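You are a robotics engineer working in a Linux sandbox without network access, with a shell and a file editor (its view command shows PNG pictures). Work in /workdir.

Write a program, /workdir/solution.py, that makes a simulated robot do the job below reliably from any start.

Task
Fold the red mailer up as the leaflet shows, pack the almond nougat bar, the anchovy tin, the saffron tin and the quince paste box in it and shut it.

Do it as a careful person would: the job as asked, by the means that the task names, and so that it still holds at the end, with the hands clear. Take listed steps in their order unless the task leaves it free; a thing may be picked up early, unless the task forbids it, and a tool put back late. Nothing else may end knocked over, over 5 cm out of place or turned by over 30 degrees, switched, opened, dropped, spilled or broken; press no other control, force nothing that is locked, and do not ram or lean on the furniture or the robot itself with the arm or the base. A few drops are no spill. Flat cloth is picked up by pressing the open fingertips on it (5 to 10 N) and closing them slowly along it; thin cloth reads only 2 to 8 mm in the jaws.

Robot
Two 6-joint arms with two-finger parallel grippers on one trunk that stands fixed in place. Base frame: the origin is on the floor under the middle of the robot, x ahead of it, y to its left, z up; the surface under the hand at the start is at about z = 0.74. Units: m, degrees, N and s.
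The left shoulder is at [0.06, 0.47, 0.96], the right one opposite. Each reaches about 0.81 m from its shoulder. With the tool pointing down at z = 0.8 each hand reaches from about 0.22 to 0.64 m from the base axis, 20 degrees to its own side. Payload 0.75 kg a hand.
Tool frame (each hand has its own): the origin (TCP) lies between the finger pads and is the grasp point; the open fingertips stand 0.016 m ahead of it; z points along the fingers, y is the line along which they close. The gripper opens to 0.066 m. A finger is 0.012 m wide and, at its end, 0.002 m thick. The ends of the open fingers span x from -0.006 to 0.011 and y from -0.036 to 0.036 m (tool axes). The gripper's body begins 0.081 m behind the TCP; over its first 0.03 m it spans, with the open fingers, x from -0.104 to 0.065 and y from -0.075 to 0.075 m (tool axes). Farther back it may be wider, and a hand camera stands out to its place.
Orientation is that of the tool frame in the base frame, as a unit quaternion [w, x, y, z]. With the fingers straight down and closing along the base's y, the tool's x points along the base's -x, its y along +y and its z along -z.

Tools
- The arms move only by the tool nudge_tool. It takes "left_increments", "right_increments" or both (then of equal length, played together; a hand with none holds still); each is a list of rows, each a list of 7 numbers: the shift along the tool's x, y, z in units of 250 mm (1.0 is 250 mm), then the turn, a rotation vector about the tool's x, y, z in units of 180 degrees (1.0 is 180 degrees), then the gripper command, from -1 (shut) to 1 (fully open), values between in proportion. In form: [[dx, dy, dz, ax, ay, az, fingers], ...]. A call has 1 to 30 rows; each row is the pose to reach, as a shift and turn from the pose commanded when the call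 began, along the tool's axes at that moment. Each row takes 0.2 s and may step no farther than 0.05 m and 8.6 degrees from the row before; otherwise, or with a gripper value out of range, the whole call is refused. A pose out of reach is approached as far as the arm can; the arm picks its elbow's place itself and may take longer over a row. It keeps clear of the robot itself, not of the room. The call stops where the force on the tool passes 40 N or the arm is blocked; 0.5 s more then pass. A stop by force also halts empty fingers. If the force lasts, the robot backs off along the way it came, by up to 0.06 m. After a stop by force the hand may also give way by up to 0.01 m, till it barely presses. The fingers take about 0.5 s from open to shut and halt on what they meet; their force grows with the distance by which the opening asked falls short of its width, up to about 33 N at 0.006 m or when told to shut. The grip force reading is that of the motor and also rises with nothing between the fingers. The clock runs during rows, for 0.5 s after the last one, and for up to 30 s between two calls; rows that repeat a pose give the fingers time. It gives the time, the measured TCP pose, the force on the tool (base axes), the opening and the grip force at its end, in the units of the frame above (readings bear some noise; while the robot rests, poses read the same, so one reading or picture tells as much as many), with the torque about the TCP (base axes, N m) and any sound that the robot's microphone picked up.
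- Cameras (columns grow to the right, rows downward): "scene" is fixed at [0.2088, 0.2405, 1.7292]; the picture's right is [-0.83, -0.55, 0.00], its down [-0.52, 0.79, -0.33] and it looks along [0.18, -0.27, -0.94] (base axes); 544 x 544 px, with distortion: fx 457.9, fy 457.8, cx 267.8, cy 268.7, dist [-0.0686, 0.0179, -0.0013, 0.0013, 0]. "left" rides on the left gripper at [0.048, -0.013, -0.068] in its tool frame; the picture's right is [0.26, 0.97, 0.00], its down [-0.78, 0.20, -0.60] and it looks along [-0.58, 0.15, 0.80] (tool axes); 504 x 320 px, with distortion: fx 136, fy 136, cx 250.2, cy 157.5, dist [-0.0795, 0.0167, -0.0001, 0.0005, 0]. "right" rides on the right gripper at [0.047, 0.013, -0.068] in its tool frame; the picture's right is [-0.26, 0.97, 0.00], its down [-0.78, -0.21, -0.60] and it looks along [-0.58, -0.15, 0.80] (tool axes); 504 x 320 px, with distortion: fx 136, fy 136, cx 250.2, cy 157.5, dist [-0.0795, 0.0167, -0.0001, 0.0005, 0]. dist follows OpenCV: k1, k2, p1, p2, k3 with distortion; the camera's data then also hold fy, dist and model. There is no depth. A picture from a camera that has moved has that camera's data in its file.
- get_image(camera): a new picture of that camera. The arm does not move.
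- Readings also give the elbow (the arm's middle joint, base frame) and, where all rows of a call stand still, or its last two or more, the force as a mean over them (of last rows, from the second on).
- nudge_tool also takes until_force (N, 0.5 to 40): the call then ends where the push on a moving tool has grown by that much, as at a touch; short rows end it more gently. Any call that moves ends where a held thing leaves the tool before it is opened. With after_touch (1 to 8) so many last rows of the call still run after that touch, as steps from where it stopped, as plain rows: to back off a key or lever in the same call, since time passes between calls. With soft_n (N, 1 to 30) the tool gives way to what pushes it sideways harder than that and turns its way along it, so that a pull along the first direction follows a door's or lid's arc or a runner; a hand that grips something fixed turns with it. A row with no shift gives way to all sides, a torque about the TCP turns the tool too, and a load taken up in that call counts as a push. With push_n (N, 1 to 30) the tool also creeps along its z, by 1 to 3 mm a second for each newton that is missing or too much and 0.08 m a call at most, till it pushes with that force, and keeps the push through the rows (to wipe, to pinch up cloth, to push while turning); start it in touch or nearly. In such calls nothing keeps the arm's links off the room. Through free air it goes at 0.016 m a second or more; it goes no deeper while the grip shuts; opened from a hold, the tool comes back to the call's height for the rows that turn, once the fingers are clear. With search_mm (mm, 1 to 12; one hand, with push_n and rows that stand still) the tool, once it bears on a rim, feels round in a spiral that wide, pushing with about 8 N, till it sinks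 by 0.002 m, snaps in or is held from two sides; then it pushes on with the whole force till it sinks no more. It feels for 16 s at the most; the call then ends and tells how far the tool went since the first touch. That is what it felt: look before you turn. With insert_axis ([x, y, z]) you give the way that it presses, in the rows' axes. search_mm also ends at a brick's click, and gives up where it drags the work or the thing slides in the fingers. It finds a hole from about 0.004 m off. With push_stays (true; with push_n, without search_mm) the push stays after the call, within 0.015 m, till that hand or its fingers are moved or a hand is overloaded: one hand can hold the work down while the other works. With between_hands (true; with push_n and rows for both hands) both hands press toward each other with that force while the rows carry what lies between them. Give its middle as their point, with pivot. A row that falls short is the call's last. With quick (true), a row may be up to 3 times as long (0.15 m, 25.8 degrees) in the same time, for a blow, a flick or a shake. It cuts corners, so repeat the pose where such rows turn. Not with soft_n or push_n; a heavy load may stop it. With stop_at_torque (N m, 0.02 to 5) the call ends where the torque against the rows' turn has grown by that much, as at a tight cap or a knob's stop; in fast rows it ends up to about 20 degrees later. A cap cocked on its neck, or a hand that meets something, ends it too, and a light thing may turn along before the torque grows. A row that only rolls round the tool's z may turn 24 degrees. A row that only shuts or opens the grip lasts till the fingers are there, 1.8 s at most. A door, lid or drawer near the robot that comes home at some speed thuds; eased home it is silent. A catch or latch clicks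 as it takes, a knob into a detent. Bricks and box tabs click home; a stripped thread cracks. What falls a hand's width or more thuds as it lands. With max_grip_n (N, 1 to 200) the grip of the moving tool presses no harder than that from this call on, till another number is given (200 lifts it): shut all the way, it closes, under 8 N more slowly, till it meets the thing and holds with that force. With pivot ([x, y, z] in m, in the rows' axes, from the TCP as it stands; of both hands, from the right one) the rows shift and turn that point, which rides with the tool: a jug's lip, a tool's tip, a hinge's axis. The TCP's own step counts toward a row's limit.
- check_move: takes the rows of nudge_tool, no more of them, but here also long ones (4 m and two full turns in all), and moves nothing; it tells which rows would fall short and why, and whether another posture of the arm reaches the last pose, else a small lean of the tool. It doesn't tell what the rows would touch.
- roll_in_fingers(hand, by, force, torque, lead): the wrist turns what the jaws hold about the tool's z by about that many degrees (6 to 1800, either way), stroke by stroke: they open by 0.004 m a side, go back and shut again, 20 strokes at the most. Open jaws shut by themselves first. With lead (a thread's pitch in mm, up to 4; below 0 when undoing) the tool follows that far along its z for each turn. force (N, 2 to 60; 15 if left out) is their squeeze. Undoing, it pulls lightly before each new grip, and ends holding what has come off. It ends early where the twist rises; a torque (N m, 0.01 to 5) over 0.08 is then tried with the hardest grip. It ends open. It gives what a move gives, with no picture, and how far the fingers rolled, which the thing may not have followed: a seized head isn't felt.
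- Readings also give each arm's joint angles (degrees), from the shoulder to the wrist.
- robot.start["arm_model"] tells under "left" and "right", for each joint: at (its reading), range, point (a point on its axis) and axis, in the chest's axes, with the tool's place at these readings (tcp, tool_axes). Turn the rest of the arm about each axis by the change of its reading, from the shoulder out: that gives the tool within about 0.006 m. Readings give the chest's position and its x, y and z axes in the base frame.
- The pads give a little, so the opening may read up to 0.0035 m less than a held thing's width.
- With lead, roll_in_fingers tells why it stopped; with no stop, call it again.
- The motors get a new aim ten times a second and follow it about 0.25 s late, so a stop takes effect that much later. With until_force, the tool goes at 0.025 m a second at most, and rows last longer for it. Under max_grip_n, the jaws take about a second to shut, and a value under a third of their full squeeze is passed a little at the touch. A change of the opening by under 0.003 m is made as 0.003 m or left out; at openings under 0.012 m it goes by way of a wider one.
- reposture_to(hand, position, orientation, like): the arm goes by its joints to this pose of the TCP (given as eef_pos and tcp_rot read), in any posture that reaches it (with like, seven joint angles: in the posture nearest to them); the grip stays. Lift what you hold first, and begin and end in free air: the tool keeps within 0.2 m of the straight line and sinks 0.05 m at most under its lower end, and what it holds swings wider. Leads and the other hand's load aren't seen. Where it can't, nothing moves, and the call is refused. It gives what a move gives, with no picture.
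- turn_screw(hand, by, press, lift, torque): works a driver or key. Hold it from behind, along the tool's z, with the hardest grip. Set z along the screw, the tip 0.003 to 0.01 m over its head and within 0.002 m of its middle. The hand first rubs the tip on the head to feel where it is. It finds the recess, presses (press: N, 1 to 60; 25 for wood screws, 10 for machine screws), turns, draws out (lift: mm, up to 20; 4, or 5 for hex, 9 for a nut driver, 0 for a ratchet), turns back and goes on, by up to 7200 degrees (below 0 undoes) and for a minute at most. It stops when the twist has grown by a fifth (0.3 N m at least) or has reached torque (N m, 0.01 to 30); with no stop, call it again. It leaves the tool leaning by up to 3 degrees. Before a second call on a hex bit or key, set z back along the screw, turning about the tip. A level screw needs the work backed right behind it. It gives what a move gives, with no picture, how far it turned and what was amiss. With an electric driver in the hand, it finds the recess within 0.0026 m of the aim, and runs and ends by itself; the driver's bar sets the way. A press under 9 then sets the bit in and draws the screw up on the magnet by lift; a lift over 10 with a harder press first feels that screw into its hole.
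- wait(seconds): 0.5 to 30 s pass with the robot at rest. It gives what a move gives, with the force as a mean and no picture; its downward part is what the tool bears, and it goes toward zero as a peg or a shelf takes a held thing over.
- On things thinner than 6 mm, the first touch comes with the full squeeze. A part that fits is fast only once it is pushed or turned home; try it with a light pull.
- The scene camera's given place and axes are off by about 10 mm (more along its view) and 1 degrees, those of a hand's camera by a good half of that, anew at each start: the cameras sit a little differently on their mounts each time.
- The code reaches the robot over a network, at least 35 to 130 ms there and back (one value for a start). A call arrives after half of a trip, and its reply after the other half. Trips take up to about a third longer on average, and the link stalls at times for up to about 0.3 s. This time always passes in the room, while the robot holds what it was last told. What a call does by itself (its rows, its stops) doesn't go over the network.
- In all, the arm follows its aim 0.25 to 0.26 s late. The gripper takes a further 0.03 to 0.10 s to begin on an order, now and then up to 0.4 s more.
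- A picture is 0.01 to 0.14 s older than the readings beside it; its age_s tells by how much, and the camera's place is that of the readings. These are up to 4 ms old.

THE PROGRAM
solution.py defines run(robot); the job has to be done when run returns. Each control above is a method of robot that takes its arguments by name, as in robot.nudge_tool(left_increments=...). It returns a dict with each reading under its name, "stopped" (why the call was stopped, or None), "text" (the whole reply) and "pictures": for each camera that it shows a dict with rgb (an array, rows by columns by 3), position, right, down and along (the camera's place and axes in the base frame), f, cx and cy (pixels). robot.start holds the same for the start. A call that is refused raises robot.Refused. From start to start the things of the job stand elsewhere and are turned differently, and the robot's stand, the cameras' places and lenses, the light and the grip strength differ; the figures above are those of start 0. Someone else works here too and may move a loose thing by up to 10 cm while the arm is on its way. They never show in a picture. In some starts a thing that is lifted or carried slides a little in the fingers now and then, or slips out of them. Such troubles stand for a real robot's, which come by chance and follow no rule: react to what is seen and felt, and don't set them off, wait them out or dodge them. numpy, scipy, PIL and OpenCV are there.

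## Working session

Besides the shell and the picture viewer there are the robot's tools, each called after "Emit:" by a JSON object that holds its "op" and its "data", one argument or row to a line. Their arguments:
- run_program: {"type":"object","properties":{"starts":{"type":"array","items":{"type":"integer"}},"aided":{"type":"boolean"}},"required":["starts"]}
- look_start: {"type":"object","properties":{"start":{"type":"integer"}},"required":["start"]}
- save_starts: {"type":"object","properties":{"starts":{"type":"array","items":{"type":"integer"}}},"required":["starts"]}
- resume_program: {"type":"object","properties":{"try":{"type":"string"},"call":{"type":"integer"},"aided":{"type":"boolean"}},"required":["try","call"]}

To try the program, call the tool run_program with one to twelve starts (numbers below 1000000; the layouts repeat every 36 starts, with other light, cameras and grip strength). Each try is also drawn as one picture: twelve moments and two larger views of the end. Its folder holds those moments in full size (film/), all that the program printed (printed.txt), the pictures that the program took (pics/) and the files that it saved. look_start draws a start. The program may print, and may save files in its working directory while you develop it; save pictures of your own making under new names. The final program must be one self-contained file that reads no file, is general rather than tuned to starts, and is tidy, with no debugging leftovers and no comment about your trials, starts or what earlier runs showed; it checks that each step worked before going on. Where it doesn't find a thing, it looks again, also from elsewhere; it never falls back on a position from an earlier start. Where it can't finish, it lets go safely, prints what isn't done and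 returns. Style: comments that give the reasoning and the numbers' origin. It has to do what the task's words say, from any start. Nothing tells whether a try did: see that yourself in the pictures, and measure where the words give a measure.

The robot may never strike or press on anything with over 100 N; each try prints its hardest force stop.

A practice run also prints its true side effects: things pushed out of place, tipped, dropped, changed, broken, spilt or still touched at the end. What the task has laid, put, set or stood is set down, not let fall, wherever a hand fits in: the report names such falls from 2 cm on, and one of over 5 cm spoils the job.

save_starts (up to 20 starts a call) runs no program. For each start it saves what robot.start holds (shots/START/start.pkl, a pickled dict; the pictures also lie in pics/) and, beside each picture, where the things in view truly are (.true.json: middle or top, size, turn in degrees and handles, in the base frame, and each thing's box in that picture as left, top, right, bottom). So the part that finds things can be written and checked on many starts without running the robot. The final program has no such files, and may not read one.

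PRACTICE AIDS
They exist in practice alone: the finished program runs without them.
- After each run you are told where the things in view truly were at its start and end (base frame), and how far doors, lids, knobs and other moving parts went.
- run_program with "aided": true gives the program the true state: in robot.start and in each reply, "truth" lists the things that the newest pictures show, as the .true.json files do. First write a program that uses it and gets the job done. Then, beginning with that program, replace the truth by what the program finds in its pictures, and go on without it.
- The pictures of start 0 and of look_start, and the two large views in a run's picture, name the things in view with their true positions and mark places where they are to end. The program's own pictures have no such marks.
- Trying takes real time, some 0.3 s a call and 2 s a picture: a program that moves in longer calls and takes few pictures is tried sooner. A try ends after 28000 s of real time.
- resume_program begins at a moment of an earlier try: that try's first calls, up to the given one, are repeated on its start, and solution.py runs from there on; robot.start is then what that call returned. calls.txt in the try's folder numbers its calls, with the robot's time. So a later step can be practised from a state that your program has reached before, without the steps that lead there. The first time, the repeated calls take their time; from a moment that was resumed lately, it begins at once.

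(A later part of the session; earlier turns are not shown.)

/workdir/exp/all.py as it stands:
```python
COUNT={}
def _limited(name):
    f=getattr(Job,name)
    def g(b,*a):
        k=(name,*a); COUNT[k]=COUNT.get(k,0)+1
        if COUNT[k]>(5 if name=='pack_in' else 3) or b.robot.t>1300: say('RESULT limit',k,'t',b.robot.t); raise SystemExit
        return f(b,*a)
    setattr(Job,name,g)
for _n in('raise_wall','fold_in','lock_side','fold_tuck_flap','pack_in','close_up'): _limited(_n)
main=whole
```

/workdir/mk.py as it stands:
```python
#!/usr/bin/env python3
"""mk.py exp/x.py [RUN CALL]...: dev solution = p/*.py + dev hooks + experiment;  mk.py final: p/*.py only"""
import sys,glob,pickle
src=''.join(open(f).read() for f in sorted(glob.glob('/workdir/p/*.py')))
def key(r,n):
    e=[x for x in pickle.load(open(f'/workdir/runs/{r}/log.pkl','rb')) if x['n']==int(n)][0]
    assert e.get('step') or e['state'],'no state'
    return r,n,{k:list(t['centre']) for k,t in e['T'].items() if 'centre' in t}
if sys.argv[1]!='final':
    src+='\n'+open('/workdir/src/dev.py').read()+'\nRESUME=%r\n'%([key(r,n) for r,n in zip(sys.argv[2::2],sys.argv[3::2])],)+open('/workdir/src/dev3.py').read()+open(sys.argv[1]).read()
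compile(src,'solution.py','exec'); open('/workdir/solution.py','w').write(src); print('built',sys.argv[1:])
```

```bash
cd /workdir && python3 mk.py exp/all.py
```

```text
built ['exp/all.py']
```

Emit:
{"op": "run_program", "data": {
  "starts": [108,110,114,115,118,120,121,123,126,133,135,139],
  "aided": true
}}

```text
start 108: the program ran to its end; ended at 1011 s after 433 calls; force stops 0; side effects: none; picture: runs/053_start108/film.png
truly, at the start (base frame, m): red mailer middle [0.35, 0.148, 0.741], turned -80.0 degrees; almond nougat bar middle [0.328, -0.225, 0.752], turned 67.0 degrees; red mailer inside top [0.354, 0.149, 0.743], turned -80.0 degrees; anchovy tin middle [0.4, -0.255, 0.752], turned 67.0 degrees; saffron tin middle [0.476, -0.333, 0.752], turned 157.0 degrees; quince paste box middle [0.508, -0.255, 0.752], turned 157.0 degrees; red mailer right outer wall middle [0.372, 0.023, 0.741], turned to -0.0 degrees (shut 90.0, open 0.0); red mailer right wall top middle [0.378, -0.009, 0.741], turned to 0.0 degrees (shut 90.0, open 0.0); red mailer right front ear middle [0.286, 0.014, 0.741], turned to -0.0 degrees (shut 90.0, open 0.0); red mailer right inner wall middle [0.384, -0.04, 0.741], turned to 0.0 degrees (shut 90.0, open 0.0); red mailer right back ear middle [0.457, 0.044, 0.741], turned to 0.0 degrees (shut 90.0, open 0.0); red mailer front wall middle [0.264, 0.133, 0.741], turned to 0.0 degrees (shut 90.0, open 0.0); black treats tray middle [0.418, -0.263, 0.746], turned 67.0 degrees; red mailer back wall middle [0.437, 0.164, 0.741], turned to -0.0 degrees (shut 90.0, open 0.0); red mailer right lid wing middle [0.542, 0.072, 0.741], turned to 0.0 degrees (shut 90.0, open 0.0); red mailer lid middle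 [0.522, 0.179, 0.741], turned to -0.0 degrees (shut 90.0, open 0.0)
truly, at the end (base frame, m): red mailer middle [0.341, 0.059, 0.741], turned -94.0 degrees; almond nougat bar middle [0.328, -0.225, 0.752], turned 67.0 degrees; red mailer inside top [0.345, 0.058, 0.743], turned -94.0 degrees; anchovy tin middle [0.346, 0.056, 0.751], turned 86.0 degrees; saffron tin middle [0.476, -0.333, 0.752], turned 157.0 degrees; quince paste box middle [0.351, 0.1, 0.768], turned 86.0 degrees; red mailer left wall top middle [0.348, 0.154, 0.8], turned to 81.1 degrees (shut 90.0, open 0.0); red mailer left front ear middle [0.315, 0.156, 0.769], turned to 89.5 degrees (shut 90.0, open 0.0); red mailer left outer wall middle [0.348, 0.157, 0.771], turned to 89.6 degrees (shut 90.0, open 0.0); red mailer left inner wall middle [0.347, 0.15, 0.772], turned to 98.1 degrees (shut 90.0, open 0.0); red mailer left lid wing middle [0.438, 0.138, 0.853], turned to 92.1 degrees (shut 90.0, open 0.0); red mailer front wall middle [0.282, 0.063, 0.77], turned to 89.5 degrees (shut 90.0, open 0.0); red mailer lid middle [0.445, 0.052, 0.836], turned to -50.1 degrees (shut 90.0, open 0.0); red mailer back wall middle [0.4, 0.055, 0.771], turned to 89.5 degrees (shut 90.0, open 0.0); red mailer tuck flap middle [0.476, 0.049, 0.894], turned to 81.1 degrees (shut 90.0, open 0.0); red mailer right wall top middle [0.335, -0.036, 0.8], turned to 79.8 degrees (shut 90.0, open 0.0)
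truly, parts that move: red mailer right outer wall turns from 90 (shut) to 0 (open) degrees: -0 at the start, -0.6 to 90.5 on the way, 89.6 at the end; red mailer right wall top turns from 90 (shut) to 0 (open) degrees: 0 at the start, -0.3 to 99.1 on the way, 79.8 at the end; red mailer right front ear turns from 90 (shut) to 0 (open) degrees: -0 at the start, -12.4 to 164.3 on the way, 89.5 at the end; red mailer right inner wall turns from 90 (shut) to 0 (open) degrees: 0 at the start, 0 to 112.3 on the way, 99.3 at the end; red mailer right back ear turns from 90 (shut) to 0 (open) degrees: 0 at the start, -15.5 to 164.5 on the way, 89.5 at the end; red mailer front wall turns from 90 (shut) to 0 (open) degrees: 0 at the start, -0.5 to 147.3 on the way, 89.5 at the end; red mailer back wall turns from 90 (shut) to 0 (open) degrees: -0 at the start, -0 to 148.7 on the way, 89.5 at the end; red mailer right lid wing turns from 90 (shut) to 0 (open) degrees: 0 at the start, 0 to 155.9 on the way, 88.5 at the end
packing the quince paste box: the quince paste box isn't in the fingers
packing the quince paste box: the right hand can't reach [0.344 0.121 0.872]
packing the quince paste box: the right hand can't reach [0.345 0.119 0.872]
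packing the quince paste box: the right hand can't reach [0.346 0.121 0.872]

start 110: the program ran to its end; ended at 987 s after 457 calls; force stops 0; side effects: none; picture: runs/053_start110/film.png
truly, at the start (base frame, m): red mailer middle [0.304, 0.176, 0.741], turned -98.0 degrees; almond nougat bar middle [0.304, -0.171, 0.752], turned 47.0 degrees; red mailer inside top [0.308, 0.176, 0.743], turned -98.0 degrees; anchovy tin middle [0.361, -0.224, 0.752], turned 47.0 degrees; saffron tin middle [0.405, -0.323, 0.752], turned 137.0 degrees; quince paste box middle [0.462, -0.262, 0.752], turned 137.0 degrees; red mailer right back ear middle [0.373, 0.044, 0.741], turned to 0.0 degrees (shut 90.0, open 0.0); red mailer right outer wall middle [0.286, 0.05, 0.741], turned to -0.0 degrees (shut 90.0, open 0.0); red mailer right wall top middle [0.281, 0.018, 0.741], turned to 0.0 degrees (shut 90.0, open 0.0); red mailer back wall middle [0.391, 0.164, 0.741], turned to -0.0 degrees (shut 90.0, open 0.0); black treats tray middle [0.375, -0.238, 0.746], turned 47.0 degrees; red mailer right inner wall middle [0.277, -0.013, 0.741], turned to 0.0 degrees (shut 90.0, open 0.0); red mailer right lid wing middle [0.462, 0.044, 0.741], turned to 0.0 degrees (shut 90.0, open 0.0); red mailer right front ear middle [0.201, 0.069, 0.741], turned to -0.0 degrees (shut 90.0, open 0.0); red mailer lid middle [0.477, 0.151, 0.741], turned to -0.0 degrees (shut 90.0, open 0.0); red mailer front wall middle [0.217, 0.189, 0.741], turned to 0.0 degrees (shut 90.0, open 0.0)
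truly, at the end (base frame, m): black treats tray middle [0.375, -0.238, 0.746], turned 47.0 degrees; red mailer left wall top middle [0.342, 0.154, 0.8], turned to 81.0 degrees (shut 90.0, open 0.0); red mailer left outer wall middle [0.343, 0.157, 0.771], turned to 89.6 degrees (shut 90.0, open 0.0); red mailer left inner wall middle [0.342, 0.15, 0.772], turned to 98.2 degrees (shut 90.0, open 0.0); red mailer lid middle [0.336, 0.059, 0.797], turned to 91.0 degrees (shut 90.0, open 0.0); red mailer front wall middle [0.276, 0.063, 0.77], turned to 89.1 degrees (shut 90.0, open 0.0); red mailer tuck flap middle [0.279, 0.063, 0.769], turned to 88.6 degrees (shut 90.0, open 0.0); red mailer right wall top middle [0.329, -0.036, 0.8], turned to 79.8 degrees (shut 90.0, open 0.0); red mailer back wall middle [0.394, 0.055, 0.771], turned to 91.3 degrees (shut 90.0, open 0.0); red mailer right outer wall middle [0.329, -0.039, 0.771], turned to 89.6 degrees (shut 90.0, open 0.0)
truly, parts that move: red mailer right back ear turns from 90 (shut) to 0 (open) degrees: 0 at the start, -11.8 to 165.7 on the way, 89.5 at the end; red mailer right outer wall turns from 90 (shut) to 0 (open) degrees: -0 at the start, -0.6 to 90.6 on the way, 89.6 at the end; red mailer right wall top turns from 90 (shut) to 0 (open) degrees: 0 at the start, -0.3 to 99.1 on the way, 79.8 at the end; red mailer back wall turns from 90 (shut) to 0 (open) degrees: -0 at the start, -0.3 to 146.6 on the way, 91.3 at the end; red mailer right inner wall turns from 90 (shut) to 0 (open) degrees: 0 at the start, -0.3 to 111.8 on the way, 99.4 at the end; red mailer right lid wing turns from 90 (shut) to 0 (open) degrees: 0 at the start, 0 to 151.4 on the way, 89 at the end; red mailer right front ear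 turns from 90 (shut) to 0 (open) degrees: -0 at the start, -13.4 to 167.6 on the way, 89.5 at the end; red mailer lid turns from 90 (shut) to 0 (open) degrees: -0 at the start, -86 to 91 on the way, 91 at the end
packing the quince paste box: the quince paste box isn't where it was
done

start 114: the program ran to its end; ended at 1216 s after 559 calls; force stops 1, the hardest at 40 N; side effects: none; picture: runs/053_start114/film.png
truly, at the start (base frame, m): red mailer middle [0.29, 0.251, 0.741], turned -80.0 degrees; almond nougat bar middle [0.301, -0.044, 0.752], turned 23.0 degrees; red mailer inside top [0.294, 0.252, 0.743], turned -80.0 degrees; anchovy tin middle [0.332, -0.116, 0.752], turned 23.0 degrees; saffron tin middle [0.333, -0.224, 0.752], turned 113.0 degrees; quince paste box middle [0.41, -0.191, 0.752], turned 113.0 degrees; red mailer back wall middle [0.377, 0.266, 0.741], turned to -0.0 degrees (shut 90.0, open 0.0); red mailer lid middle [0.462, 0.281, 0.741], turned to -0.0 degrees (shut 90.0, open 0.0); red mailer right lid wing middle [0.482, 0.174, 0.741], turned to 0.0 degrees (shut 90.0, open 0.0); red mailer right back ear middle [0.396, 0.147, 0.741], turned to 0.0 degrees (shut 90.0, open 0.0); red mailer tuck flap middle [0.544, 0.295, 0.741], turned to -0.0 degrees (shut 90.0, open 0.0); red mailer left lid wing middle [0.445, 0.388, 0.741], turned to 0.0 degrees (shut 90.0, open 0.0); red mailer right outer wall middle [0.312, 0.126, 0.741], turned to -0.0 degrees (shut 90.0, open 0.0); red mailer left back ear middle [0.355, 0.385, 0.741], turned to 0.0 degrees (shut 90.0, open 0.0); red mailer right wall top middle [0.318, 0.094, 0.741], turned to 0.0 degrees (shut 90.0, open 0.0); red mailer right inner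 wall middle [0.323, 0.062, 0.741], turned to 0.0 degrees (shut 90.0, open 0.0)
truly, at the end (base frame, m): red mailer left wall top middle [0.34, 0.253, 0.8], turned to 80.3 degrees (shut 90.0, open 0.0); red mailer left outer wall middle [0.34, 0.256, 0.771], turned to 89.6 degrees (shut 90.0, open 0.0); red mailer left inner wall middle [0.34, 0.249, 0.772], turned to 98.9 degrees (shut 90.0, open 0.0); red mailer lid middle [0.336, 0.157, 0.797], turned to 91.0 degrees (shut 90.0, open 0.0); red mailer front wall middle [0.276, 0.16, 0.77], turned to 89.2 degrees (shut 90.0, open 0.0); red mailer tuck flap middle [0.279, 0.16, 0.769], turned to 88.5 degrees (shut 90.0, open 0.0); red mailer back wall middle [0.394, 0.155, 0.771], turned to 91.3 degrees (shut 90.0, open 0.0); black treats tray middle [0.34, -0.134, 0.746], turned 23.0 degrees; red mailer right wall top middle [0.332, 0.062, 0.8], turned to 79.7 degrees (shut 90.0, open 0.0); red mailer right lid wing middle [0.332, 0.071, 0.776], turned to 90.8 degrees (shut 90.0, open 0.0); red mailer right inner wall middle [0.332, 0.066, 0.772], turned to 99.5 degrees (shut 90.0, open 0.0); red mailer right outer wall middle [0.332, 0.059, 0.771], turned to 89.6 degrees (shut 90.0, open 0.0)
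truly, parts that move: red mailer back wall turns from 90 (shut) to 0 (open) degrees: -0 at the start, -0.1 to 146.9 on the way, 91.3 at the end; red mailer lid turns from 90 (shut) to 0 (open) degrees: -0 at the start, -87.1 to 91.1 on the way, 91 at the end; red mailer right lid wing turns from 90 (shut) to 0 (open) degrees: 0 at the start, 0 to 169 on the way, 90.8 at the end; red mailer right back ear turns from 90 (shut) to 0 (open) degrees: 0 at the start, -26.3 to 172 on the way, 89.5 at the end; red mailer tuck flap turns from 90 (shut) to 0 (open) degrees: -0 at the start, -0.1 to 136.3 on the way, 88.5 at the end; red mailer left lid wing turns from 90 (shut) to 0 (open) degrees: 0 at the start, -3.6 to 161.1 on the way, 91.3 at the end; red mailer right outer wall turns from 90 (shut) to 0 (open) degrees: -0 at the start, -0.5 to 90.6 on the way, 89.6 at the end; red mailer left back ear turns from 90 (shut) to 0 (open) degrees: 0 at the start, -29.8 to 164.2 on the way, 89.5 at the end
locking the right side: stopped in row 11 (left hand): the force on the tool passed its limit at 40 N (the readings are from after the stop); the commanded pose is now the measured one
packing the quince paste box: the quince paste box isn't where it was
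done

start 115: the program ran to its end; ended at 1093 s after 520 calls; force stops 1, the hardest at 40 N; side effects: none; picture: runs/053_start115/film.png
truly, at the start (base frame, m): red mailer middle [0.253, 0.152, 0.741], turned -91.0 degrees; almond nougat bar middle [0.217, -0.215, 0.752], turned 91.0 degrees; red mailer inside top [0.257, 0.152, 0.743], turned -91.0 degrees; anchovy tin middle [0.295, -0.214, 0.752], turned 91.0 degrees; saffron tin middle [0.396, -0.254, 0.752], turned -179.0 degrees; quince paste box middle [0.394, -0.17, 0.752], turned -179.0 degrees; red mailer right back ear middle [0.337, 0.03, 0.741], turned to 0.0 degrees (shut 90.0, open 0.0); red mailer right lid wing middle [0.426, 0.041, 0.741], turned to 0.0 degrees (shut 90.0, open 0.0); red mailer back wall middle [0.341, 0.151, 0.741], turned to -0.0 degrees (shut 90.0, open 0.0); red mailer right outer wall middle [0.25, 0.025, 0.741], turned to -0.0 degrees (shut 90.0, open 0.0); red mailer lid middle [0.427, 0.149, 0.741], turned to -0.0 degrees (shut 90.0, open 0.0); red mailer right wall top middle [0.25, -0.007, 0.741], turned to 0.0 degrees (shut 90.0, open 0.0); red mailer right inner wall middle [0.249, -0.039, 0.741], turned to 0.0 degrees (shut 90.0, open 0.0); red mailer tuck flap middle [0.51, 0.148, 0.741], turned to -0.0 degrees (shut 90.0, open 0.0); black treats tray middle [0.315, -0.214, 0.746], turned 91.0 degrees; red mailer right front ear middle [0.164, 0.033, 0.741], turned to -0.0 degrees (shut 90.0, open 0.0)
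truly, at the end (base frame, m): red mailer middle [0.351, 0.059, 0.741], turned -95.0 degrees; almond nougat bar middle [0.217, -0.215, 0.752], turned 91.0 degrees; red mailer inside top [0.355, 0.059, 0.743], turned -95.0 degrees; anchovy tin middle [0.355, 0.057, 0.751], turned 85.0 degrees; saffron tin middle [0.349, 0.028, 0.768], turned -95.0 degrees; quince paste box middle [0.357, 0.09, 0.768], turned -95.0 degrees; black treats tray middle [0.315, -0.214, 0.746], turned 91.0 degrees; red mailer right wall top middle [0.343, -0.036, 0.8], turned to 80.3 degrees (shut 90.0, open 0.0); red mailer right outer wall middle [0.342, -0.039, 0.771], turned to 89.6 degrees (shut 90.0, open 0.0); red mailer right inner wall middle [0.343, -0.032, 0.772], turned to 98.9 degrees (shut 90.0, open 0.0); red mailer right lid wing middle [0.435, -0.035, 0.853], turned to 90.6 degrees (shut 90.0, open 0.0); red mailer front wall middle [0.292, 0.064, 0.77], turned to 89.5 degrees (shut 90.0, open 0.0); red mailer back wall middle [0.41, 0.054, 0.771], turned to 89.5 degrees (shut 90.0, open 0.0); red mailer lid middle [0.454, 0.05, 0.836], turned to -50.5 degrees (shut 90.0, open 0.0); red mailer tuck flap middle [0.486, 0.048, 0.894], turned to 81.4 degrees (shut 90.0, open 0.0); red mailer left wall top middle [0.358, 0.154, 0.8], turned to 82.2 degrees (shut 90.0, open 0.0)
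truly, parts that move: red mailer right back ear turns from 90 (shut) to 0 (open) degrees: 0 at the start, -13 to 164.9 on the way, 89.5 at the end; red mailer right lid wing turns from 90 (shut) to 0 (open) degrees: 0 at the start, 0 to 159.3 on the way, 90.6 at the end; red mailer back wall turns from 90 (shut) to 0 (open) degrees: -0 at the start, -0.2 to 147.2 on the way, 89.5 at the end; red mailer right outer wall turns from 90 (shut) to 0 (open) degrees: -0 at the start, -0.6 to 90.5 on the way, 89.6 at the end; red mailer lid turns from 90 (shut) to 0 (open) degrees: -0 at the start, -88.3 to 2.9 on the way, -50.5 at the end; red mailer right wall top turns from 90 (shut) to 0 (open) degrees: 0 at the start, -0.4 to 99.3 on the way, 80.3 at the end; red mailer right inner wall turns from 90 (shut) to 0 (open) degrees: 0 at the start, -0.1 to 113.5 on the way, 98.9 at the end; red mailer tuck flap turns from 90 (shut) to 0 (open) degrees: -0 at the start, -0 to 137.3 on the way, 81.4 at the end
locking the left side: stopped in row 10 (left hand): the force on the tool passed its limit at 40 N (the readings are from after the stop); the commanded pose is now the measured one
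packing the quince paste box: stopped in row 6 (right hand): the held thing left the tool; the commanded pose is now the measured one
packing the almond nougat bar: the almond nougat bar isn't where it was
packing the almond nougat bar: the almond nougat bar isn't where it was

start 118: the program ran to its end; ended at 419 s after 170 calls; force stops 0; side effects: parcel right inner is still touched; picture: runs/053_start118/film.png
truly, at the start (base frame, m): red mailer middle [0.341, 0.226, 0.741], turned -85.0 degrees; almond nougat bar middle [0.558, -0.086, 0.752], turned -60.0 degrees; red mailer inside top [0.345, 0.226, 0.743], turned -85.0 degrees; anchovy tin middle [0.49, -0.125, 0.752], turned -60.0 degrees; saffron tin middle [0.383, -0.139, 0.752], turned 30.0 degrees; quince paste box middle [0.424, -0.211, 0.752], turned 30.0 degrees; red mailer right back ear middle [0.438, 0.112, 0.741], turned to 0.0 degrees (shut 90.0, open 0.0); red mailer right outer wall middle [0.352, 0.099, 0.741], turned to -0.0 degrees (shut 90.0, open 0.0); red mailer back wall middle [0.429, 0.233, 0.741], turned to -0.0 degrees (shut 90.0, open 0.0); red mailer right wall top middle [0.355, 0.066, 0.741], turned to 0.0 degrees (shut 90.0, open 0.0); red mailer right inner wall middle [0.357, 0.035, 0.741], turned to 0.0 degrees (shut 90.0, open 0.0); red mailer right front ear middle [0.265, 0.098, 0.741], turned to -0.0 degrees (shut 90.0, open 0.0); red mailer front wall middle [0.254, 0.218, 0.741], turned to 0.0 degrees (shut 90.0, open 0.0); red mailer right lid wing middle [0.525, 0.133, 0.741], turned to 0.0 degrees (shut 90.0, open 0.0); red mailer lid middle [0.515, 0.24, 0.741], turned to -0.0 degrees (shut 90.0, open 0.0); red mailer left back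 ear middle [0.417, 0.354, 0.741], turned to 0.0 degrees (shut 90.0, open 0.0)
truly, at the end (base frame, m): red mailer middle [0.422, 0.256, 0.742], turned -95.0 degrees; almond nougat bar middle [0.558, -0.086, 0.752], turned -60.0 degrees; red mailer inside top [0.426, 0.256, 0.743], turned -95.0 degrees; anchovy tin middle [0.49, -0.125, 0.752], turned -60.0 degrees; saffron tin middle [0.383, -0.139, 0.752], turned 30.0 degrees; quince paste box middle [0.424, -0.211, 0.752], turned 30.0 degrees; red mailer right inner wall middle [0.404, 0.065, 0.741], turned to 0.2 degrees (shut 90.0, open 0.0); red mailer right wall top middle [0.407, 0.097, 0.741], turned to -0.2 degrees (shut 90.0, open 0.0); red mailer right outer wall middle [0.41, 0.129, 0.742], turned to -0.0 degrees (shut 90.0, open 0.0); red mailer right front ear middle [0.346, 0.142, 0.769], turned to -9.8 degrees (shut 90.0, open 0.0); red mailer right back ear middle [0.476, 0.13, 0.769], turned to -10.7 degrees (shut 90.0, open 0.0); red mailer right lid wing middle [0.479, 0.142, 0.858], turned to 0.7 degrees (shut 90.0, open 0.0); red mailer left inner wall middle [0.439, 0.447, 0.743], turned to 1.1 degrees (shut 90.0, open 0.0); red mailer left lid wing middle [0.499, 0.358, 0.858], turned to 0.0 degrees (shut 90.0, open 0.0); red mailer left wall top middle [0.436, 0.415, 0.742], turned to 1.1 degrees (shut 90.0, open 0.0); red mailer left front ear middle [0.396, 0.351, 0.77], turned to 96.6 degrees (shut 90.0, open 0.0)
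truly, parts that move: red mailer right back ear turns from 90 (shut) to 0 (open) degrees: 0 at the start, -10.7 to 0.6 on the way, -10.7 at the end; red mailer right outer wall turns from 90 (shut) to 0 (open) degrees: -0 at the start, -0.3 to 1.1 on the way, -0 at the end; red mailer back wall turns from 90 (shut) to 0 (open) degrees: -0 at the start, -0.2 to 146 on the way, 94.4 at the end; red mailer right wall top turns from 90 (shut) to 0 (open) degrees: 0 at the start, -0.4 to 0.2 on the way, -0.2 at the end; red mailer right inner wall turns from 90 (shut) to 0 (open) degrees: 0 at the start, -0.2 to 0.3 on the way, 0.2 at the end; red mailer right front ear turns from 90 (shut) to 0 (open) degrees: -0 at the start, -9.8 to 1.4 on the way, -9.8 at the end; red mailer front wall turns from 90 (shut) to 0 (open) degrees: 0 at the start, -0.2 to 145.9 on the way, 97.2 at the end; red mailer right lid wing turns from 90 (shut) to 0 (open) degrees: 0 at the start, 0 to 0.7 on the way, 0.7 at the end

start 120: the program ran to its end; ended at 220 s after 112 calls; force stops 0; side effects: none; picture: runs/053_start120/film.png
truly, at the start (base frame, m): red mailer middle [0.251, 0.15, 0.741], turned -88.0 degrees; almond nougat bar middle [0.42, -0.297, 0.752], turned -122.0 degrees; red mailer inside top [0.255, 0.15, 0.743], turned -88.0 degrees; anchovy tin middle [0.354, -0.255, 0.752], turned -122.0 degrees; saffron tin middle [0.292, -0.166, 0.752], turned -32.0 degrees; quince paste box middle [0.247, -0.237, 0.752], turned -32.0 degrees; red mailer right back ear middle [0.343, 0.033, 0.741], turned to 0.0 degrees (shut 90.0, open 0.0); red mailer back wall middle [0.34, 0.154, 0.741], turned to -0.0 degrees (shut 90.0, open 0.0); black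 treats tray middle [0.338, -0.245, 0.746], turned -122.0 degrees; red mailer right lid wing middle [0.431, 0.049, 0.741], turned to 0.0 degrees (shut 90.0, open 0.0); red mailer lid middle [0.426, 0.157, 0.741], turned to -0.0 degrees (shut 90.0, open 0.0); red mailer right outer wall middle [0.257, 0.023, 0.741], turned to -0.0 degrees (shut 90.0, open 0.0); red mailer right wall top middle [0.258, -0.01, 0.741], turned to 0.0 degrees (shut 90.0, open 0.0); red mailer right inner wall middle [0.259, -0.041, 0.741], turned to 0.0 degrees (shut 90.0, open 0.0); red mailer tuck flap middle [0.508, 0.16, 0.741], turned to -0.0 degrees (shut 90.0, open 0.0); red mailer right front ear middle [0.17, 0.026, 0.741], turned to -0.0 degrees (shut 90.0, open 0.0)
truly, at the end (base frame, m): red mailer middle [0.251, 0.15, 0.741], turned -88.0 degrees; almond nougat bar middle [0.42, -0.297, 0.752], turned -122.0 degrees; red mailer inside top [0.255, 0.15, 0.743], turned -88.0 degrees; anchovy tin middle [0.354, -0.255, 0.752], turned -122.0 degrees; saffron tin middle [0.292, -0.166, 0.752], turned -32.0 degrees; quince paste box middle [0.247, -0.237, 0.752], turned -32.0 degrees; red mailer left inner wall middle [0.244, 0.342, 0.741], turned to 0.0 degrees (shut 90.0, open 0.0); red mailer left wall top middle [0.245, 0.31, 0.741], turned to 0.0 degrees (shut 90.0, open 0.0); red mailer left back ear middle [0.333, 0.275, 0.741], turned to 0.0 degrees (shut 90.0, open 0.0); red mailer left outer wall middle [0.246, 0.278, 0.741], turned to -0.0 degrees (shut 90.0, open 0.0); black treats tray middle [0.338, -0.245, 0.746], turned -122.0 degrees; red mailer left lid wing middle [0.423, 0.265, 0.741], turned to 0.0 degrees (shut 90.0, open 0.0); red mailer left front ear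 middle [0.16, 0.268, 0.741], turned to -0.0 degrees (shut 90.0, open 0.0); red mailer back wall middle [0.34, 0.154, 0.741], turned to -0.0 degrees (shut 90.0, open 0.0); red mailer lid middle [0.426, 0.157, 0.741], turned to -0.0 degrees (shut 90.0, open 0.0); red mailer front wall middle [0.164, 0.147, 0.741], turned to 0.0 degrees (shut 90.0, open 0.0)
truly, parts that move: red mailer right back ear turns from 90 (shut) to 0 (open) degrees: 0 at the start, 0 to 0 on the way, 0 at the end; red mailer back wall turns from 90 (shut) to 0 (open) degrees: -0 at the start, -0 to -0 on the way, -0 at the end; red mailer right lid wing turns from 90 (shut) to 0 (open) degrees: 0 at the start, 0 to 0 on the way, 0 at the end; red mailer lid turns from 90 (shut) to 0 (open) degrees: -0 at the start, -0 to -0 on the way, -0 at the end; red mailer right outer wall turns from 90 (shut) to 0 (open) degrees: -0 at the start, -0 to -0 on the way, -0 at the end; red mailer right wall top turns from 90 (shut) to 0 (open) degrees: 0 at the start, 0 to 0 on the way, 0 at the end; red mailer right inner wall turns from 90 (shut) to 0 (open) degrees: 0 at the start, 0 to 0 on the way, 0 at the end; red mailer tuck flap turns from 90 (shut) to 0 (open) degrees: -0 at the start, -0 to -0 on the way, -0 at the end
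Not done: ["everything, because the flat mailer wasn't found"]

start 121: the program ran to its end; ended at 1081 s after 491 calls; force stops 0; side effects: none; picture: runs/053_start121/film.png
truly, at the start (base frame, m): red mailer middle [0.406, 0.235, 0.741], turned -82.0 degrees; almond nougat bar middle [0.448, -0.284, 0.752], turned 155.0 degrees; red mailer inside top [0.41, 0.236, 0.743], turned -82.0 degrees; anchovy tin middle [0.481, -0.213, 0.752], turned 155.0 degrees; saffron tin middle [0.561, -0.141, 0.752], turned -115.0 degrees; quince paste box middle [0.485, -0.105, 0.752], turned -115.0 degrees; red mailer right front ear middle [0.338, 0.103, 0.741], turned to -0.0 degrees (shut 90.0, open 0.0); red mailer right outer wall middle [0.425, 0.109, 0.741], turned to -0.0 degrees (shut 90.0, open 0.0); red mailer right wall top middle [0.429, 0.077, 0.741], turned to 0.0 degrees (shut 90.0, open 0.0); red mailer right inner wall middle [0.434, 0.045, 0.741], turned to 0.0 degrees (shut 90.0, open 0.0); black treats tray middle [0.489, -0.195, 0.746], turned 155.0 degrees; red mailer front wall middle [0.319, 0.222, 0.741], turned to 0.0 degrees (shut 90.0, open 0.0); red mailer right back ear middle [0.509, 0.128, 0.741], turned to 0.0 degrees (shut 90.0, open 0.0); red mailer back wall middle [0.494, 0.248, 0.741], turned to -0.0 degrees (shut 90.0, open 0.0); red mailer left front ear middle [0.303, 0.342, 0.741], turned to -0.0 degrees (shut 90.0, open 0.0); red mailer left outer wall middle [0.388, 0.361, 0.741], turned to -0.0 degrees (shut 90.0, open 0.0)
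truly, at the end (base frame, m): red mailer left wall top middle [0.341, 0.194, 0.799], turned to 93.6 degrees (shut 90.0, open 0.0); red mailer left outer wall middle [0.341, 0.198, 0.771], turned to 89.5 degrees (shut 90.0, open 0.0); red mailer left lid wing middle [0.34, 0.187, 0.776], turned to 88.9 degrees (shut 90.0, open 0.0); red mailer lid middle [0.334, 0.099, 0.797], turned to 91.0 degrees (shut 90.0, open 0.0); red mailer front wall middle [0.275, 0.103, 0.77], turned to 89.1 degrees (shut 90.0, open 0.0); red mailer tuck flap middle [0.278, 0.103, 0.769], turned to 88.6 degrees (shut 90.0, open 0.0); red mailer back wall middle [0.392, 0.096, 0.771], turned to 91.3 degrees (shut 90.0, open 0.0); red mailer right wall top middle [0.328, 0.005, 0.8], turned to 81.3 degrees (shut 90.0, open 0.0); red mailer right inner wall middle [0.328, 0.008, 0.772], turned to 97.9 degrees (shut 90.0, open 0.0); red mailer right outer wall middle [0.328, 0.001, 0.771], turned to 89.6 degrees (shut 90.0, open 0.0); black treats tray middle [0.489, -0.195, 0.746], turned 155.0 degrees
truly, parts that move: red mailer right front ear turns from 90 (shut) to 0 (open) degrees: -0 at the start, -8.7 to 164.4 on the way, 89.5 at the end; red mailer right outer wall turns from 90 (shut) to 0 (open) degrees: -0 at the start, -0.6 to 90.5 on the way, 89.6 at the end; red mailer right wall top turns from 90 (shut) to 0 (open) degrees: 0 at the start, -0.3 to 98.8 on the way, 81.3 at the end; red mailer right inner wall turns from 90 (shut) to 0 (open) degrees: 0 at the start, -0.1 to 104.6 on the way, 97.9 at the end; red mailer front wall turns from 90 (shut) to 0 (open) degrees: 0 at the start, -0.9 to 144.8 on the way, 89.1 at the end; red mailer right back ear turns from 90 (shut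) to 0 (open) degrees: 0 at the start, -13.4 to 163.5 on the way, 89.5 at the end; red mailer back wall turns from 90 (shut) to 0 (open) degrees: -0 at the start, -0 to 147.8 on the way, 91.3 at the end; red mailer left front ear turns from 90 (shut) to 0 (open) degrees: -0 at the start, -29.4 to 164.2 on the way, 89.5 at the end

start 123: the program ran to its end; ended at 777 s after 314 calls; force stops 0; side effects: parcel left roll is still touched; picture: runs/053_start123/film.png
truly, at the start (base frame, m): red mailer middle [0.398, 0.22, 0.741], turned -95.0 degrees; almond nougat bar middle [0.639, -0.172, 0.752], turned -59.0 degrees; red mailer inside top [0.402, 0.219, 0.743], turned -95.0 degrees; anchovy tin middle [0.572, -0.212, 0.752], turned -59.0 degrees; saffron tin middle [0.465, -0.226, 0.752], turned 31.0 degrees; quince paste box middle [0.507, -0.299, 0.752], turned 31.0 degrees; red mailer right wall top middle [0.386, 0.06, 0.741], turned to 0.0 degrees (shut 90.0, open 0.0); red mailer right outer wall middle [0.388, 0.092, 0.741], turned to -0.0 degrees (shut 90.0, open 0.0); red mailer right front ear middle [0.302, 0.106, 0.741], turned to -0.0 degrees (shut 90.0, open 0.0); red mailer right inner wall middle [0.383, 0.029, 0.741], turned to 0.0 degrees (shut 90.0, open 0.0); red mailer right back ear middle [0.475, 0.092, 0.741], turned to 0.0 degrees (shut 90.0, open 0.0); red mailer front wall middle [0.311, 0.227, 0.741], turned to 0.0 degrees (shut 90.0, open 0.0); red mailer back wall middle [0.486, 0.213, 0.741], turned to -0.0 degrees (shut 90.0, open 0.0); black treats tray middle [0.555, -0.222, 0.746], turned -59.0 degrees; red mailer right lid wing middle [0.565, 0.098, 0.741], turned to 0.0 degrees (shut 90.0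, open 0.0); red mailer lid middle [0.572, 0.206, 0.741], turned to -0.0 degrees (shut 90.0, open 0.0)
truly, at the end (base frame, m): red mailer middle [0.405, 0.101, 0.741], turned 91.0 degrees; almond nougat bar middle [0.639, -0.172, 0.752], turned -59.0 degrees; red mailer inside top [0.401, 0.101, 0.743], turned 91.0 degrees; anchovy tin middle [0.572, -0.212, 0.752], turned -59.0 degrees; saffron tin middle [0.465, -0.226, 0.752], turned 31.0 degrees; quince paste box middle [0.507, -0.299, 0.752], turned 31.0 degrees; red mailer left wall top middle [0.406, 0.007, 0.8], turned to 80.4 degrees (shut 90.0, open 0.0); red mailer left outer wall middle [0.406, 0.003, 0.771], turned to 90.4 degrees (shut 90.0, open 0.0); red mailer left inner wall middle [0.406, 0.01, 0.772], turned to 98.8 degrees (shut 90.0, open 0.0); red mailer left lid wing middle [0.347, -0.008, 0.858], turned to -0.0 degrees (shut 90.0, open 0.0); red mailer front wall middle [0.464, 0.102, 0.77], turned to 89.4 degrees (shut 90.0, open 0.0); red mailer right lid wing middle [0.345, 0.209, 0.858], turned to 0.3 degrees (shut 90.0, open 0.0); red mailer right wall top middle [0.404, 0.197, 0.8], turned to 78.8 degrees (shut 90.0, open 0.0); red mailer lid middle [0.346, 0.101, 0.857], turned to -0.3 degrees (shut 90.0, open 0.0); red mailer back wall middle [0.346, 0.101, 0.771], turned to 90.0 degrees (shut 90.0, open 0.0); red mailer right outer wall middle [0.404, 0.2, 0.771], turned to 89.6 degrees (shut 90.0, open 0.0)
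truly, parts that move: red mailer right wall top turns from 90 (shut) to 0 (open) degrees: 0 at the start, -0.3 to 99.2 on the way, 78.8 at the end; red mailer right outer wall turns from 90 (shut) to 0 (open) degrees: -0 at the start, -0.6 to 90.5 on the way, 89.6 at the end; red mailer right front ear turns from 90 (shut) to 0 (open) degrees: -0 at the start, -26.1 to 163.1 on the way, 89.5 at the end; red mailer right inner wall turns from 90 (shut) to 0 (open) degrees: 0 at the start, 0 to 114.7 on the way, 100.5 at the end; red mailer right back ear turns from 90 (shut) to 0 (open) degrees: 0 at the start, -13.4 to 163.6 on the way, 89.5 at the end; red mailer front wall turns from 90 (shut) to 0 (open) degrees: 0 at the start, -0.3 to 147.2 on the way, 89.4 at the end; red mailer back wall turns from 90 (shut) to 0 (open) degrees: -0 at the start, -0 to 147.9 on the way, 90 at the end; red mailer right lid wing turns from 90 (shut) to 0 (open) degrees: 0 at the start, 0 to 0.3 on the way, 0.3 at the end

start 126: the program ran to its end; ended at 524 s after 228 calls; force stops 0; side effects: none; picture: runs/053_start126/film.png
truly, at the start (base frame, m): red mailer middle [0.303, 0.322, 0.741], turned -88.0 degrees; almond nougat bar middle [0.518, -0.035, 0.752], turned -46.0 degrees; red mailer inside top [0.307, 0.322, 0.743], turned -88.0 degrees; anchovy tin middle [0.461, -0.089, 0.752], turned -46.0 degrees; saffron tin middle [0.36, -0.128, 0.752], turned 44.0 degrees; quince paste box middle [0.418, -0.189, 0.752], turned 44.0 degrees; black treats tray middle [0.447, -0.103, 0.746], turned -46.0 degrees; red mailer right back ear middle [0.394, 0.204, 0.741], turned to 0.0 degrees (shut 90.0, open 0.0); red mailer right outer wall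 middle [0.307, 0.195, 0.741], turned to -0.0 degrees (shut 90.0, open 0.0); red mailer right wall top middle [0.309, 0.163, 0.741], turned to 0.0 degrees (shut 90.0, open 0.0); red mailer back wall middle [0.391, 0.325, 0.741], turned to -0.0 degrees (shut 90.0, open 0.0); red mailer right inner wall middle [0.31, 0.131, 0.741], turned to 0.0 degrees (shut 90.0, open 0.0); red mailer right lid wing middle [0.482, 0.22, 0.741], turned to 0.0 degrees (shut 90.0, open 0.0); red mailer right front ear middle [0.221, 0.198, 0.741], turned to -0.0 degrees (shut 90.0, open 0.0); red mailer lid middle [0.477, 0.329, 0.741], turned to -0.0 degrees (shut 90.0, open 0.0); red mailer front wall middle [0.215, 0.319, 0.741], turned to 0.0 degrees (shut 90.0, open 0.0)
truly, at the end (base frame, m): red mailer middle [0.419, 0.302, 0.741], turned -94.0 degrees; almond nougat bar middle [0.518, -0.035, 0.752], turned -46.0 degrees; red mailer inside top [0.423, 0.302, 0.743], turned -94.0 degrees; anchovy tin middle [0.461, -0.089, 0.752], turned -46.0 degrees; saffron tin middle [0.36, -0.128, 0.752], turned 44.0 degrees; quince paste box middle [0.418, -0.189, 0.752], turned 44.0 degrees; red mailer left inner wall middle [0.427, 0.421, 0.818], turned to 12.7 degrees (shut 90.0, open 0.0); red mailer left wall top middle [0.428, 0.436, 0.79], turned to 56.1 degrees (shut 90.0, open 0.0); red mailer left lid wing middle [0.493, 0.405, 0.858], turned to 0.0 degrees (shut 90.0, open 0.0); red mailer left front ear middle [0.392, 0.399, 0.77], turned to 91.4 degrees (shut 90.0, open 0.0); red mailer left outer wall middle [0.427, 0.419, 0.764], turned to 50.4 degrees (shut 90.0, open 0.0); red mailer left back ear middle [0.46, 0.394, 0.771], turned to 90.8 degrees (shut 90.0, open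 0.0); red mailer lid middle [0.485, 0.297, 0.857], turned to -0.3 degrees (shut 90.0, open 0.0); red mailer tuck flap middle [0.49, 0.297, 0.939], turned to 0.0 degrees (shut 90.0, open 0.0); red mailer front wall middle [0.359, 0.306, 0.77], turned to 87.7 degrees (shut 90.0, open 0.0); red mailer back wall middle [0.479, 0.298, 0.771], turned to 86.5 degrees (shut 90.0, open 0.0)
truly, parts that move: red mailer right back ear turns from 90 (shut) to 0 (open) degrees: 0 at the start, -11.8 to 0.7 on the way, -11.7 at the end; red mailer right outer wall turns from 90 (shut) to 0 (open) degrees: -0 at the start, -0.5 to 7.6 on the way, 0 at the end; red mailer right wall top turns from 90 (shut) to 0 (open) degrees: 0 at the start, -0.2 to 4 on the way, -0.1 at the end; red mailer back wall turns from 90 (shut) to 0 (open) degrees: -0 at the start, -0.1 to 146.6 on the way, 86.5 at the end; red mailer right inner wall turns from 90 (shut) to 0 (open) degrees: 0 at the start, -0.1 to 3.1 on the way, 0.1 at the end; red mailer right lid wing turns from 90 (shut) to 0 (open) degrees: 0 at the start, 0 to 0.6 on the way, 0.6 at the end; red mailer right front ear turns from 90 (shut) to 0 (open) degrees: -0 at the start, -12 to 1.3 on the way, -12 at the end; red mailer lid turns from 90 (shut) to 0 (open) degrees: -0 at the start, -0.3 to 0.4 on the way, -0.3 at the end
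locking the left side: a pose was out of reach
locking the left side: a pose was out of reach
locking the left side: a pose was out of reach

start 133: the program ran to its end; ended at 1128 s after 500 calls; force stops 1, the hardest at 40 N; side effects: none; picture: runs/053_start133/film.png
truly, at the start (base frame, m): red mailer middle [0.262, 0.141, 0.741], turned -86.0 degrees; almond nougat bar middle [0.267, -0.382, 0.752], turned 170.0 degrees; red mailer inside top [0.266, 0.141, 0.743], turned -86.0 degrees; anchovy tin middle [0.28, -0.305, 0.752], turned 170.0 degrees; saffron tin middle [0.339, -0.214, 0.752], turned -100.0 degrees; quince paste box middle [0.256, -0.2, 0.752], turned -100.0 degrees; red mailer right back ear middle [0.357, 0.026, 0.741], turned to 0.0 degrees (shut 90.0, open 0.0); red mailer right outer wall middle [0.271, 0.013, 0.741], turned to -0.0 degrees (shut 90.0, open 0.0); red mailer right wall top middle [0.274, -0.019, 0.741], turned to 0.0 degrees (shut 90.0, open 0.0); black treats tray middle [0.284, -0.286, 0.746], turned 170.0 degrees; red mailer right lid wing middle [0.445, 0.046, 0.741], turned to 0.0 degrees (shut 90.0, open 0.0); red mailer right inner wall middle [0.276, -0.051, 0.741], turned to 0.0 degrees (shut 90.0, open 0.0); red mailer back wall middle [0.35, 0.147, 0.741], turned to -0.0 degrees (shut 90.0, open 0.0); red mailer lid middle [0.436, 0.154, 0.741], turned to -0.0 degrees (shut 90.0, open 0.0); red mailer right front ear middle [0.184, 0.013, 0.741], turned to -0.0 degrees (shut 90.0, open 0.0); red mailer front wall middle [0.174, 0.134, 0.741], turned to 0.0 degrees (shut 90.0, open 0.0)
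truly, at the end (base frame, m): red mailer middle [0.357, 0.049, 0.741], turned -97.0 degrees; almond nougat bar middle [0.267, -0.382, 0.752], turned 170.0 degrees; red mailer inside top [0.361, 0.049, 0.743], turned -97.0 degrees; anchovy tin middle [0.359, 0.052, 0.751], turned 84.0 degrees; saffron tin middle [0.339, -0.214, 0.752], turned -100.0 degrees; quince paste box middle [0.256, -0.2, 0.752], turned -100.0 degrees; black treats tray middle [0.284, -0.286, 0.746], turned 170.0 degrees; red mailer right wall top middle [0.346, -0.045, 0.8], turned to 79.6 degrees (shut 90.0, open 0.0); red mailer right outer wall middle [0.346, -0.049, 0.771], turned to 89.6 degrees (shut 90.0, open 0.0); red mailer right inner wall middle [0.346, -0.042, 0.772], turned to 99.6 degrees (shut 90.0, open 0.0); red mailer right lid wing middle [0.439, -0.049, 0.852], turned to 87.1 degrees (shut 90.0, open 0.0); red mailer front wall middle [0.298, 0.056, 0.77], turned to 89.5 degrees (shut 90.0, open 0.0); red mailer back wall middle [0.416, 0.042, 0.771], turned to 89.4 degrees (shut 90.0, open 0.0); red mailer left wall top middle [0.368, 0.144, 0.8], turned to 81.0 degrees (shut 90.0, open 0.0); red mailer lid middle [0.461, 0.037, 0.835], turned to -51.8 degrees (shut 90.0, open 0.0); red mailer left front ear middle [0.335, 0.147, 0.769], turned to 89.5 degrees (shut 90.0, open 0.0)
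truly, parts that move: red mailer right back ear turns from 90 (shut) to 0 (open) degrees: 0 at the start, -13.4 to 172 on the way, 89.5 at the end; red mailer right outer wall turns from 90 (shut) to 0 (open) degrees: -0 at the start, -1 to 90.5 on the way, 89.6 at the end; red mailer right wall top turns from 90 (shut) to 0 (open) degrees: 0 at the start, -0.2 to 99.1 on the way, 79.6 at the end; red mailer right lid wing turns from 90 (shut) to 0 (open) degrees: 0 at the start, 0 to 154.3 on the way, 87.1 at the end; red mailer right inner wall turns from 90 (shut) to 0 (open) degrees: 0 at the start, -0.3 to 112.5 on the way, 99.6 at the end; red mailer back wall turns from 90 (shut) to 0 (open) degrees: -0 at the start, -0 to 147.9 on the way, 89.4 at the end; red mailer lid turns from 90 (shut) to 0 (open) degrees: -0 at the start, -87.1 to 3.1 on the way, -51.8 at the end; red mailer right front ear turns from 90 (shut) to 0 (open) degrees: -0 at the start, -11.8 to 163.8 on the way, 89.5 at the end
locking the left side: stopped in row 11 (left hand): the force on the tool passed its limit at 40 N (the readings are from after the stop); the commanded pose is now the measured one
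packing the anchovy tin: the anchovy tin isn't where it was
packing the quince paste box: the quince paste box isn't where it was
packing the quince paste box: the quince paste box isn't where it was

start 135: the program ran to its end; ended at 1112 s after 514 calls; force stops 0; side effects: none; picture: runs/053_start135/film.png
truly, at the start (base frame, m): red mailer middle [0.251, 0.144, 0.741], turned -78.0 degrees; almond nougat bar middle [0.311, -0.147, 0.752], turned -12.0 degrees; red mailer inside top [0.255, 0.145, 0.743], turned -78.0 degrees; anchovy tin middle [0.294, -0.224, 0.752], turned -12.0 degrees; saffron tin middle [0.232, -0.312, 0.752], turned 78.0 degrees; quince paste box middle [0.314, -0.33, 0.752], turned 78.0 degrees; red mailer right outer wall middle [0.278, 0.019, 0.741], turned to -0.0 degrees (shut 90.0, open 0.0); red mailer right wall top middle [0.285, -0.012, 0.741], turned to 0.0 degrees (shut 90.0, open 0.0); red mailer right inner wall middle [0.291, -0.043, 0.741], turned to 0.0 degrees (shut 90.0, open 0.0); red mailer right back ear middle [0.361, 0.044, 0.741], turned to 0.0 degrees (shut 90.0, open 0.0); red mailer right front ear middle [0.192, 0.007, 0.741], turned to -0.0 degrees (shut 90.0, open 0.0); black treats tray middle [0.29, -0.243, 0.746], turned -12.0 degrees; red mailer back wall middle [0.337, 0.163, 0.741], turned to -0.0 degrees (shut 90.0, open 0.0); red mailer front wall middle [0.165, 0.126, 0.741], turned to 0.0 degrees (shut 90.0, open 0.0); red mailer right lid wing middle [0.445, 0.075, 0.741], turned to 0.0 degrees (shut 90.0, open 0.0); red mailer lid middle [0.421, 0.181, 0.741], turned to -0.0 degrees (shut 90.0, open 0.0)
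truly, at the end (base frame, m): black treats tray middle [0.29, -0.243, 0.746], turned -12.0 degrees; red mailer left wall top middle [0.341, 0.156, 0.8], turned to 80.5 degrees (shut 90.0, open 0.0); red mailer left outer wall middle [0.341, 0.16, 0.771], turned to 89.6 degrees (shut 90.0, open 0.0); red mailer left inner wall middle [0.34, 0.152, 0.772], turned to 98.7 degrees (shut 90.0, open 0.0); red mailer left lid wing middle [0.34, 0.148, 0.776], turned to 89.8 degrees (shut 90.0, open 0.0); red mailer lid middle [0.334, 0.061, 0.797], turned to 91.1 degrees (shut 90.0, open 0.0); red mailer front wall middle [0.274, 0.066, 0.77], turned to 89.2 degrees (shut 90.0, open 0.0); red mailer tuck flap middle [0.277, 0.065, 0.769], turned to 88.5 degrees (shut 90.0, open 0.0); red mailer right wall top middle [0.326, -0.034, 0.8], turned to 80.1 degrees (shut 90.0, open 0.0); red mailer back wall middle [0.392, 0.057, 0.771], turned to 91.2 degrees (shut 90.0, open 0.0); red mailer right outer wall middle [0.326, -0.037, 0.771], turned to 89.6 degrees (shut 90.0, open 0.0); red mailer right inner wall middle [0.327, -0.03, 0.772], turned to 99.1 degrees (shut 90.0, open 0.0)
truly, parts that move: red mailer right outer wall turns from 90 (shut) to 0 (open) degrees: -0 at the start, -0.6 to 90.5 on the way, 89.6 at the end; red mailer right wall top turns from 90 (shut) to 0 (open) degrees: 0 at the start, -0.2 to 99.1 on the way, 80.1 at the end; red mailer right inner wall turns from 90 (shut) to 0 (open) degrees: 0 at the start, -0.2 to 112.7 on the way, 99.1 at the end; red mailer right back ear turns from 90 (shut) to 0 (open) degrees: 0 at the start, -25.1 to 164.1 on the way, 89.5 at the end; red mailer right front ear turns from 90 (shut) to 0 (open) degrees: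 -0 at the start, -24.7 to 166.8 on the way, 90 at the end; red mailer back wall turns from 90 (shut) to 0 (open) degrees: -0 at the start, -0.1 to 146.5 on the way, 91.2 at the end; red mailer front wall turns from 90 (shut) to 0 (open) degrees: 0 at the start, -0.6 to 146.8 on the way, 89.2 at the end; red mailer right lid wing turns from 90 (shut) to 0 (open) degrees: 0 at the start, 0 to 165.2 on the way, 90.9 at the end
packing the almond nougat bar: the almond nougat bar isn't where it was
done

start 139: the program ran to its end; ended at 38 s after 22 calls; force stops 0; side effects: none; picture: runs/053_start139/film.png
truly, at the start (base frame, m): red mailer middle [0.41, 0.284, 0.741], turned -89.0 degrees; almond nougat bar middle [0.563, -0.169, 0.752], turned -116.0 degrees; red mailer inside top [0.414, 0.284, 0.743], turned -89.0 degrees; anchovy tin middle [0.493, -0.134, 0.752], turned -116.0 degrees; saffron tin middle [0.421, -0.053, 0.752], turned -26.0 degrees; quince paste box middle [0.384, -0.128, 0.752], turned -26.0 degrees; black treats tray middle [0.475, -0.126, 0.746], turned -116.0 degrees; red mailer right front ear middle [0.326, 0.161, 0.741], turned to -0.0 degrees (shut 90.0, open 0.0); red mailer right outer wall middle [0.413, 0.156, 0.741], turned to -0.0 degrees (shut 90.0, open 0.0); red mailer right inner wall middle [0.414, 0.092, 0.741], turned to 0.0 degrees (shut 90.0, open 0.0); red mailer front wall middle [0.323, 0.282, 0.741], turned to 0.0 degrees (shut 90.0, open 0.0); red mailer right wall top middle [0.413, 0.124, 0.741], turned to 0.0 degrees (shut 90.0, open 0.0); red mailer right back ear middle [0.499, 0.164, 0.741], turned to 0.0 degrees (shut 90.0, open 0.0); red mailer back wall middle [0.498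, 0.285, 0.741], turned to -0.0 degrees (shut 90.0, open 0.0); red mailer left front ear middle [0.321, 0.403, 0.741], turned to -0.0 degrees (shut 90.0, open 0.0); red mailer left outer wall middle [0.408, 0.411, 0.741], turned to -0.0 degrees (shut 90.0, open 0.0)
truly, at the end (base frame, m): red mailer middle [0.41, 0.284, 0.741], turned -89.0 degrees; almond nougat bar middle [0.563, -0.169, 0.752], turned -116.0 degrees; red mailer inside top [0.414, 0.284, 0.743], turned -89.0 degrees; anchovy tin middle [0.493, -0.134, 0.752], turned -116.0 degrees; saffron tin middle [0.421, -0.053, 0.752], turned -26.0 degrees; quince paste box middle [0.384, -0.128, 0.752], turned -26.0 degrees; red mailer left front ear middle [0.321, 0.403, 0.741], turned to -0.0 degrees (shut 90.0, open 0.0); red mailer left outer wall middle [0.408, 0.411, 0.741], turned to -0.0 degrees (shut 90.0, open 0.0); red mailer left wall top middle [0.407, 0.444, 0.741], turned to 0.0 degrees (shut 90.0, open 0.0); red mailer left inner wall middle [0.407, 0.476, 0.741], turned to 0.0 degrees (shut 90.0, open 0.0); red mailer front wall middle [0.323, 0.282, 0.741], turned to 0.0 degrees (shut 90.0, open 0.0); red mailer left back ear middle [0.495, 0.406, 0.741], turned to 0.0 degrees (shut 90.0, open 0.0); red mailer back wall middle [0.498, 0.285, 0.741], turned to -0.0 degrees (shut 90.0, open 0.0); red mailer right front ear middle [0.326, 0.161, 0.741], turned to -0.0 degrees (shut 90.0, open 0.0); red mailer left lid wing middle [0.584, 0.395, 0.741], turned to 0.0 degrees (shut 90.0, open 0.0); red mailer right outer wall middle [0.413, 0.156, 0.741], turned to -0.0 degrees (shut 90.0, open 0.0)
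truly, parts that move: red mailer right front ear turns from 90 (shut) to 0 (open) degrees: -0 at the start, -0 to -0 on the way, -0 at the end; red mailer right outer wall turns from 90 (shut) to 0 (open) degrees: -0 at the start, -0 to -0 on the way, -0 at the end; red mailer right inner wall turns from 90 (shut) to 0 (open) degrees: 0 at the start, 0 to 0 on the way, 0 at the end; red mailer front wall turns from 90 (shut) to 0 (open) degrees: 0 at the start, 0 to 0 on the way, 0 at the end; red mailer right wall top turns from 90 (shut) to 0 (open) degrees: 0 at the start, 0 to 0 on the way, 0 at the end; red mailer right back ear turns from 90 (shut) to 0 (open) degrees: 0 at the start, 0 to 0 on the way, 0 at the end; red mailer back wall turns from 90 (shut) to 0 (open) degrees: -0 at the start, -0 to -0 on the way, -0 at the end; red mailer left front ear turns from 90 (shut) to 0 (open) degrees: -0 at the start, -0 to -0 on the way, -0 at the end
Not done: ["everything, because the right hand can't reach [0.407 0.077 0.94 ]"]
```

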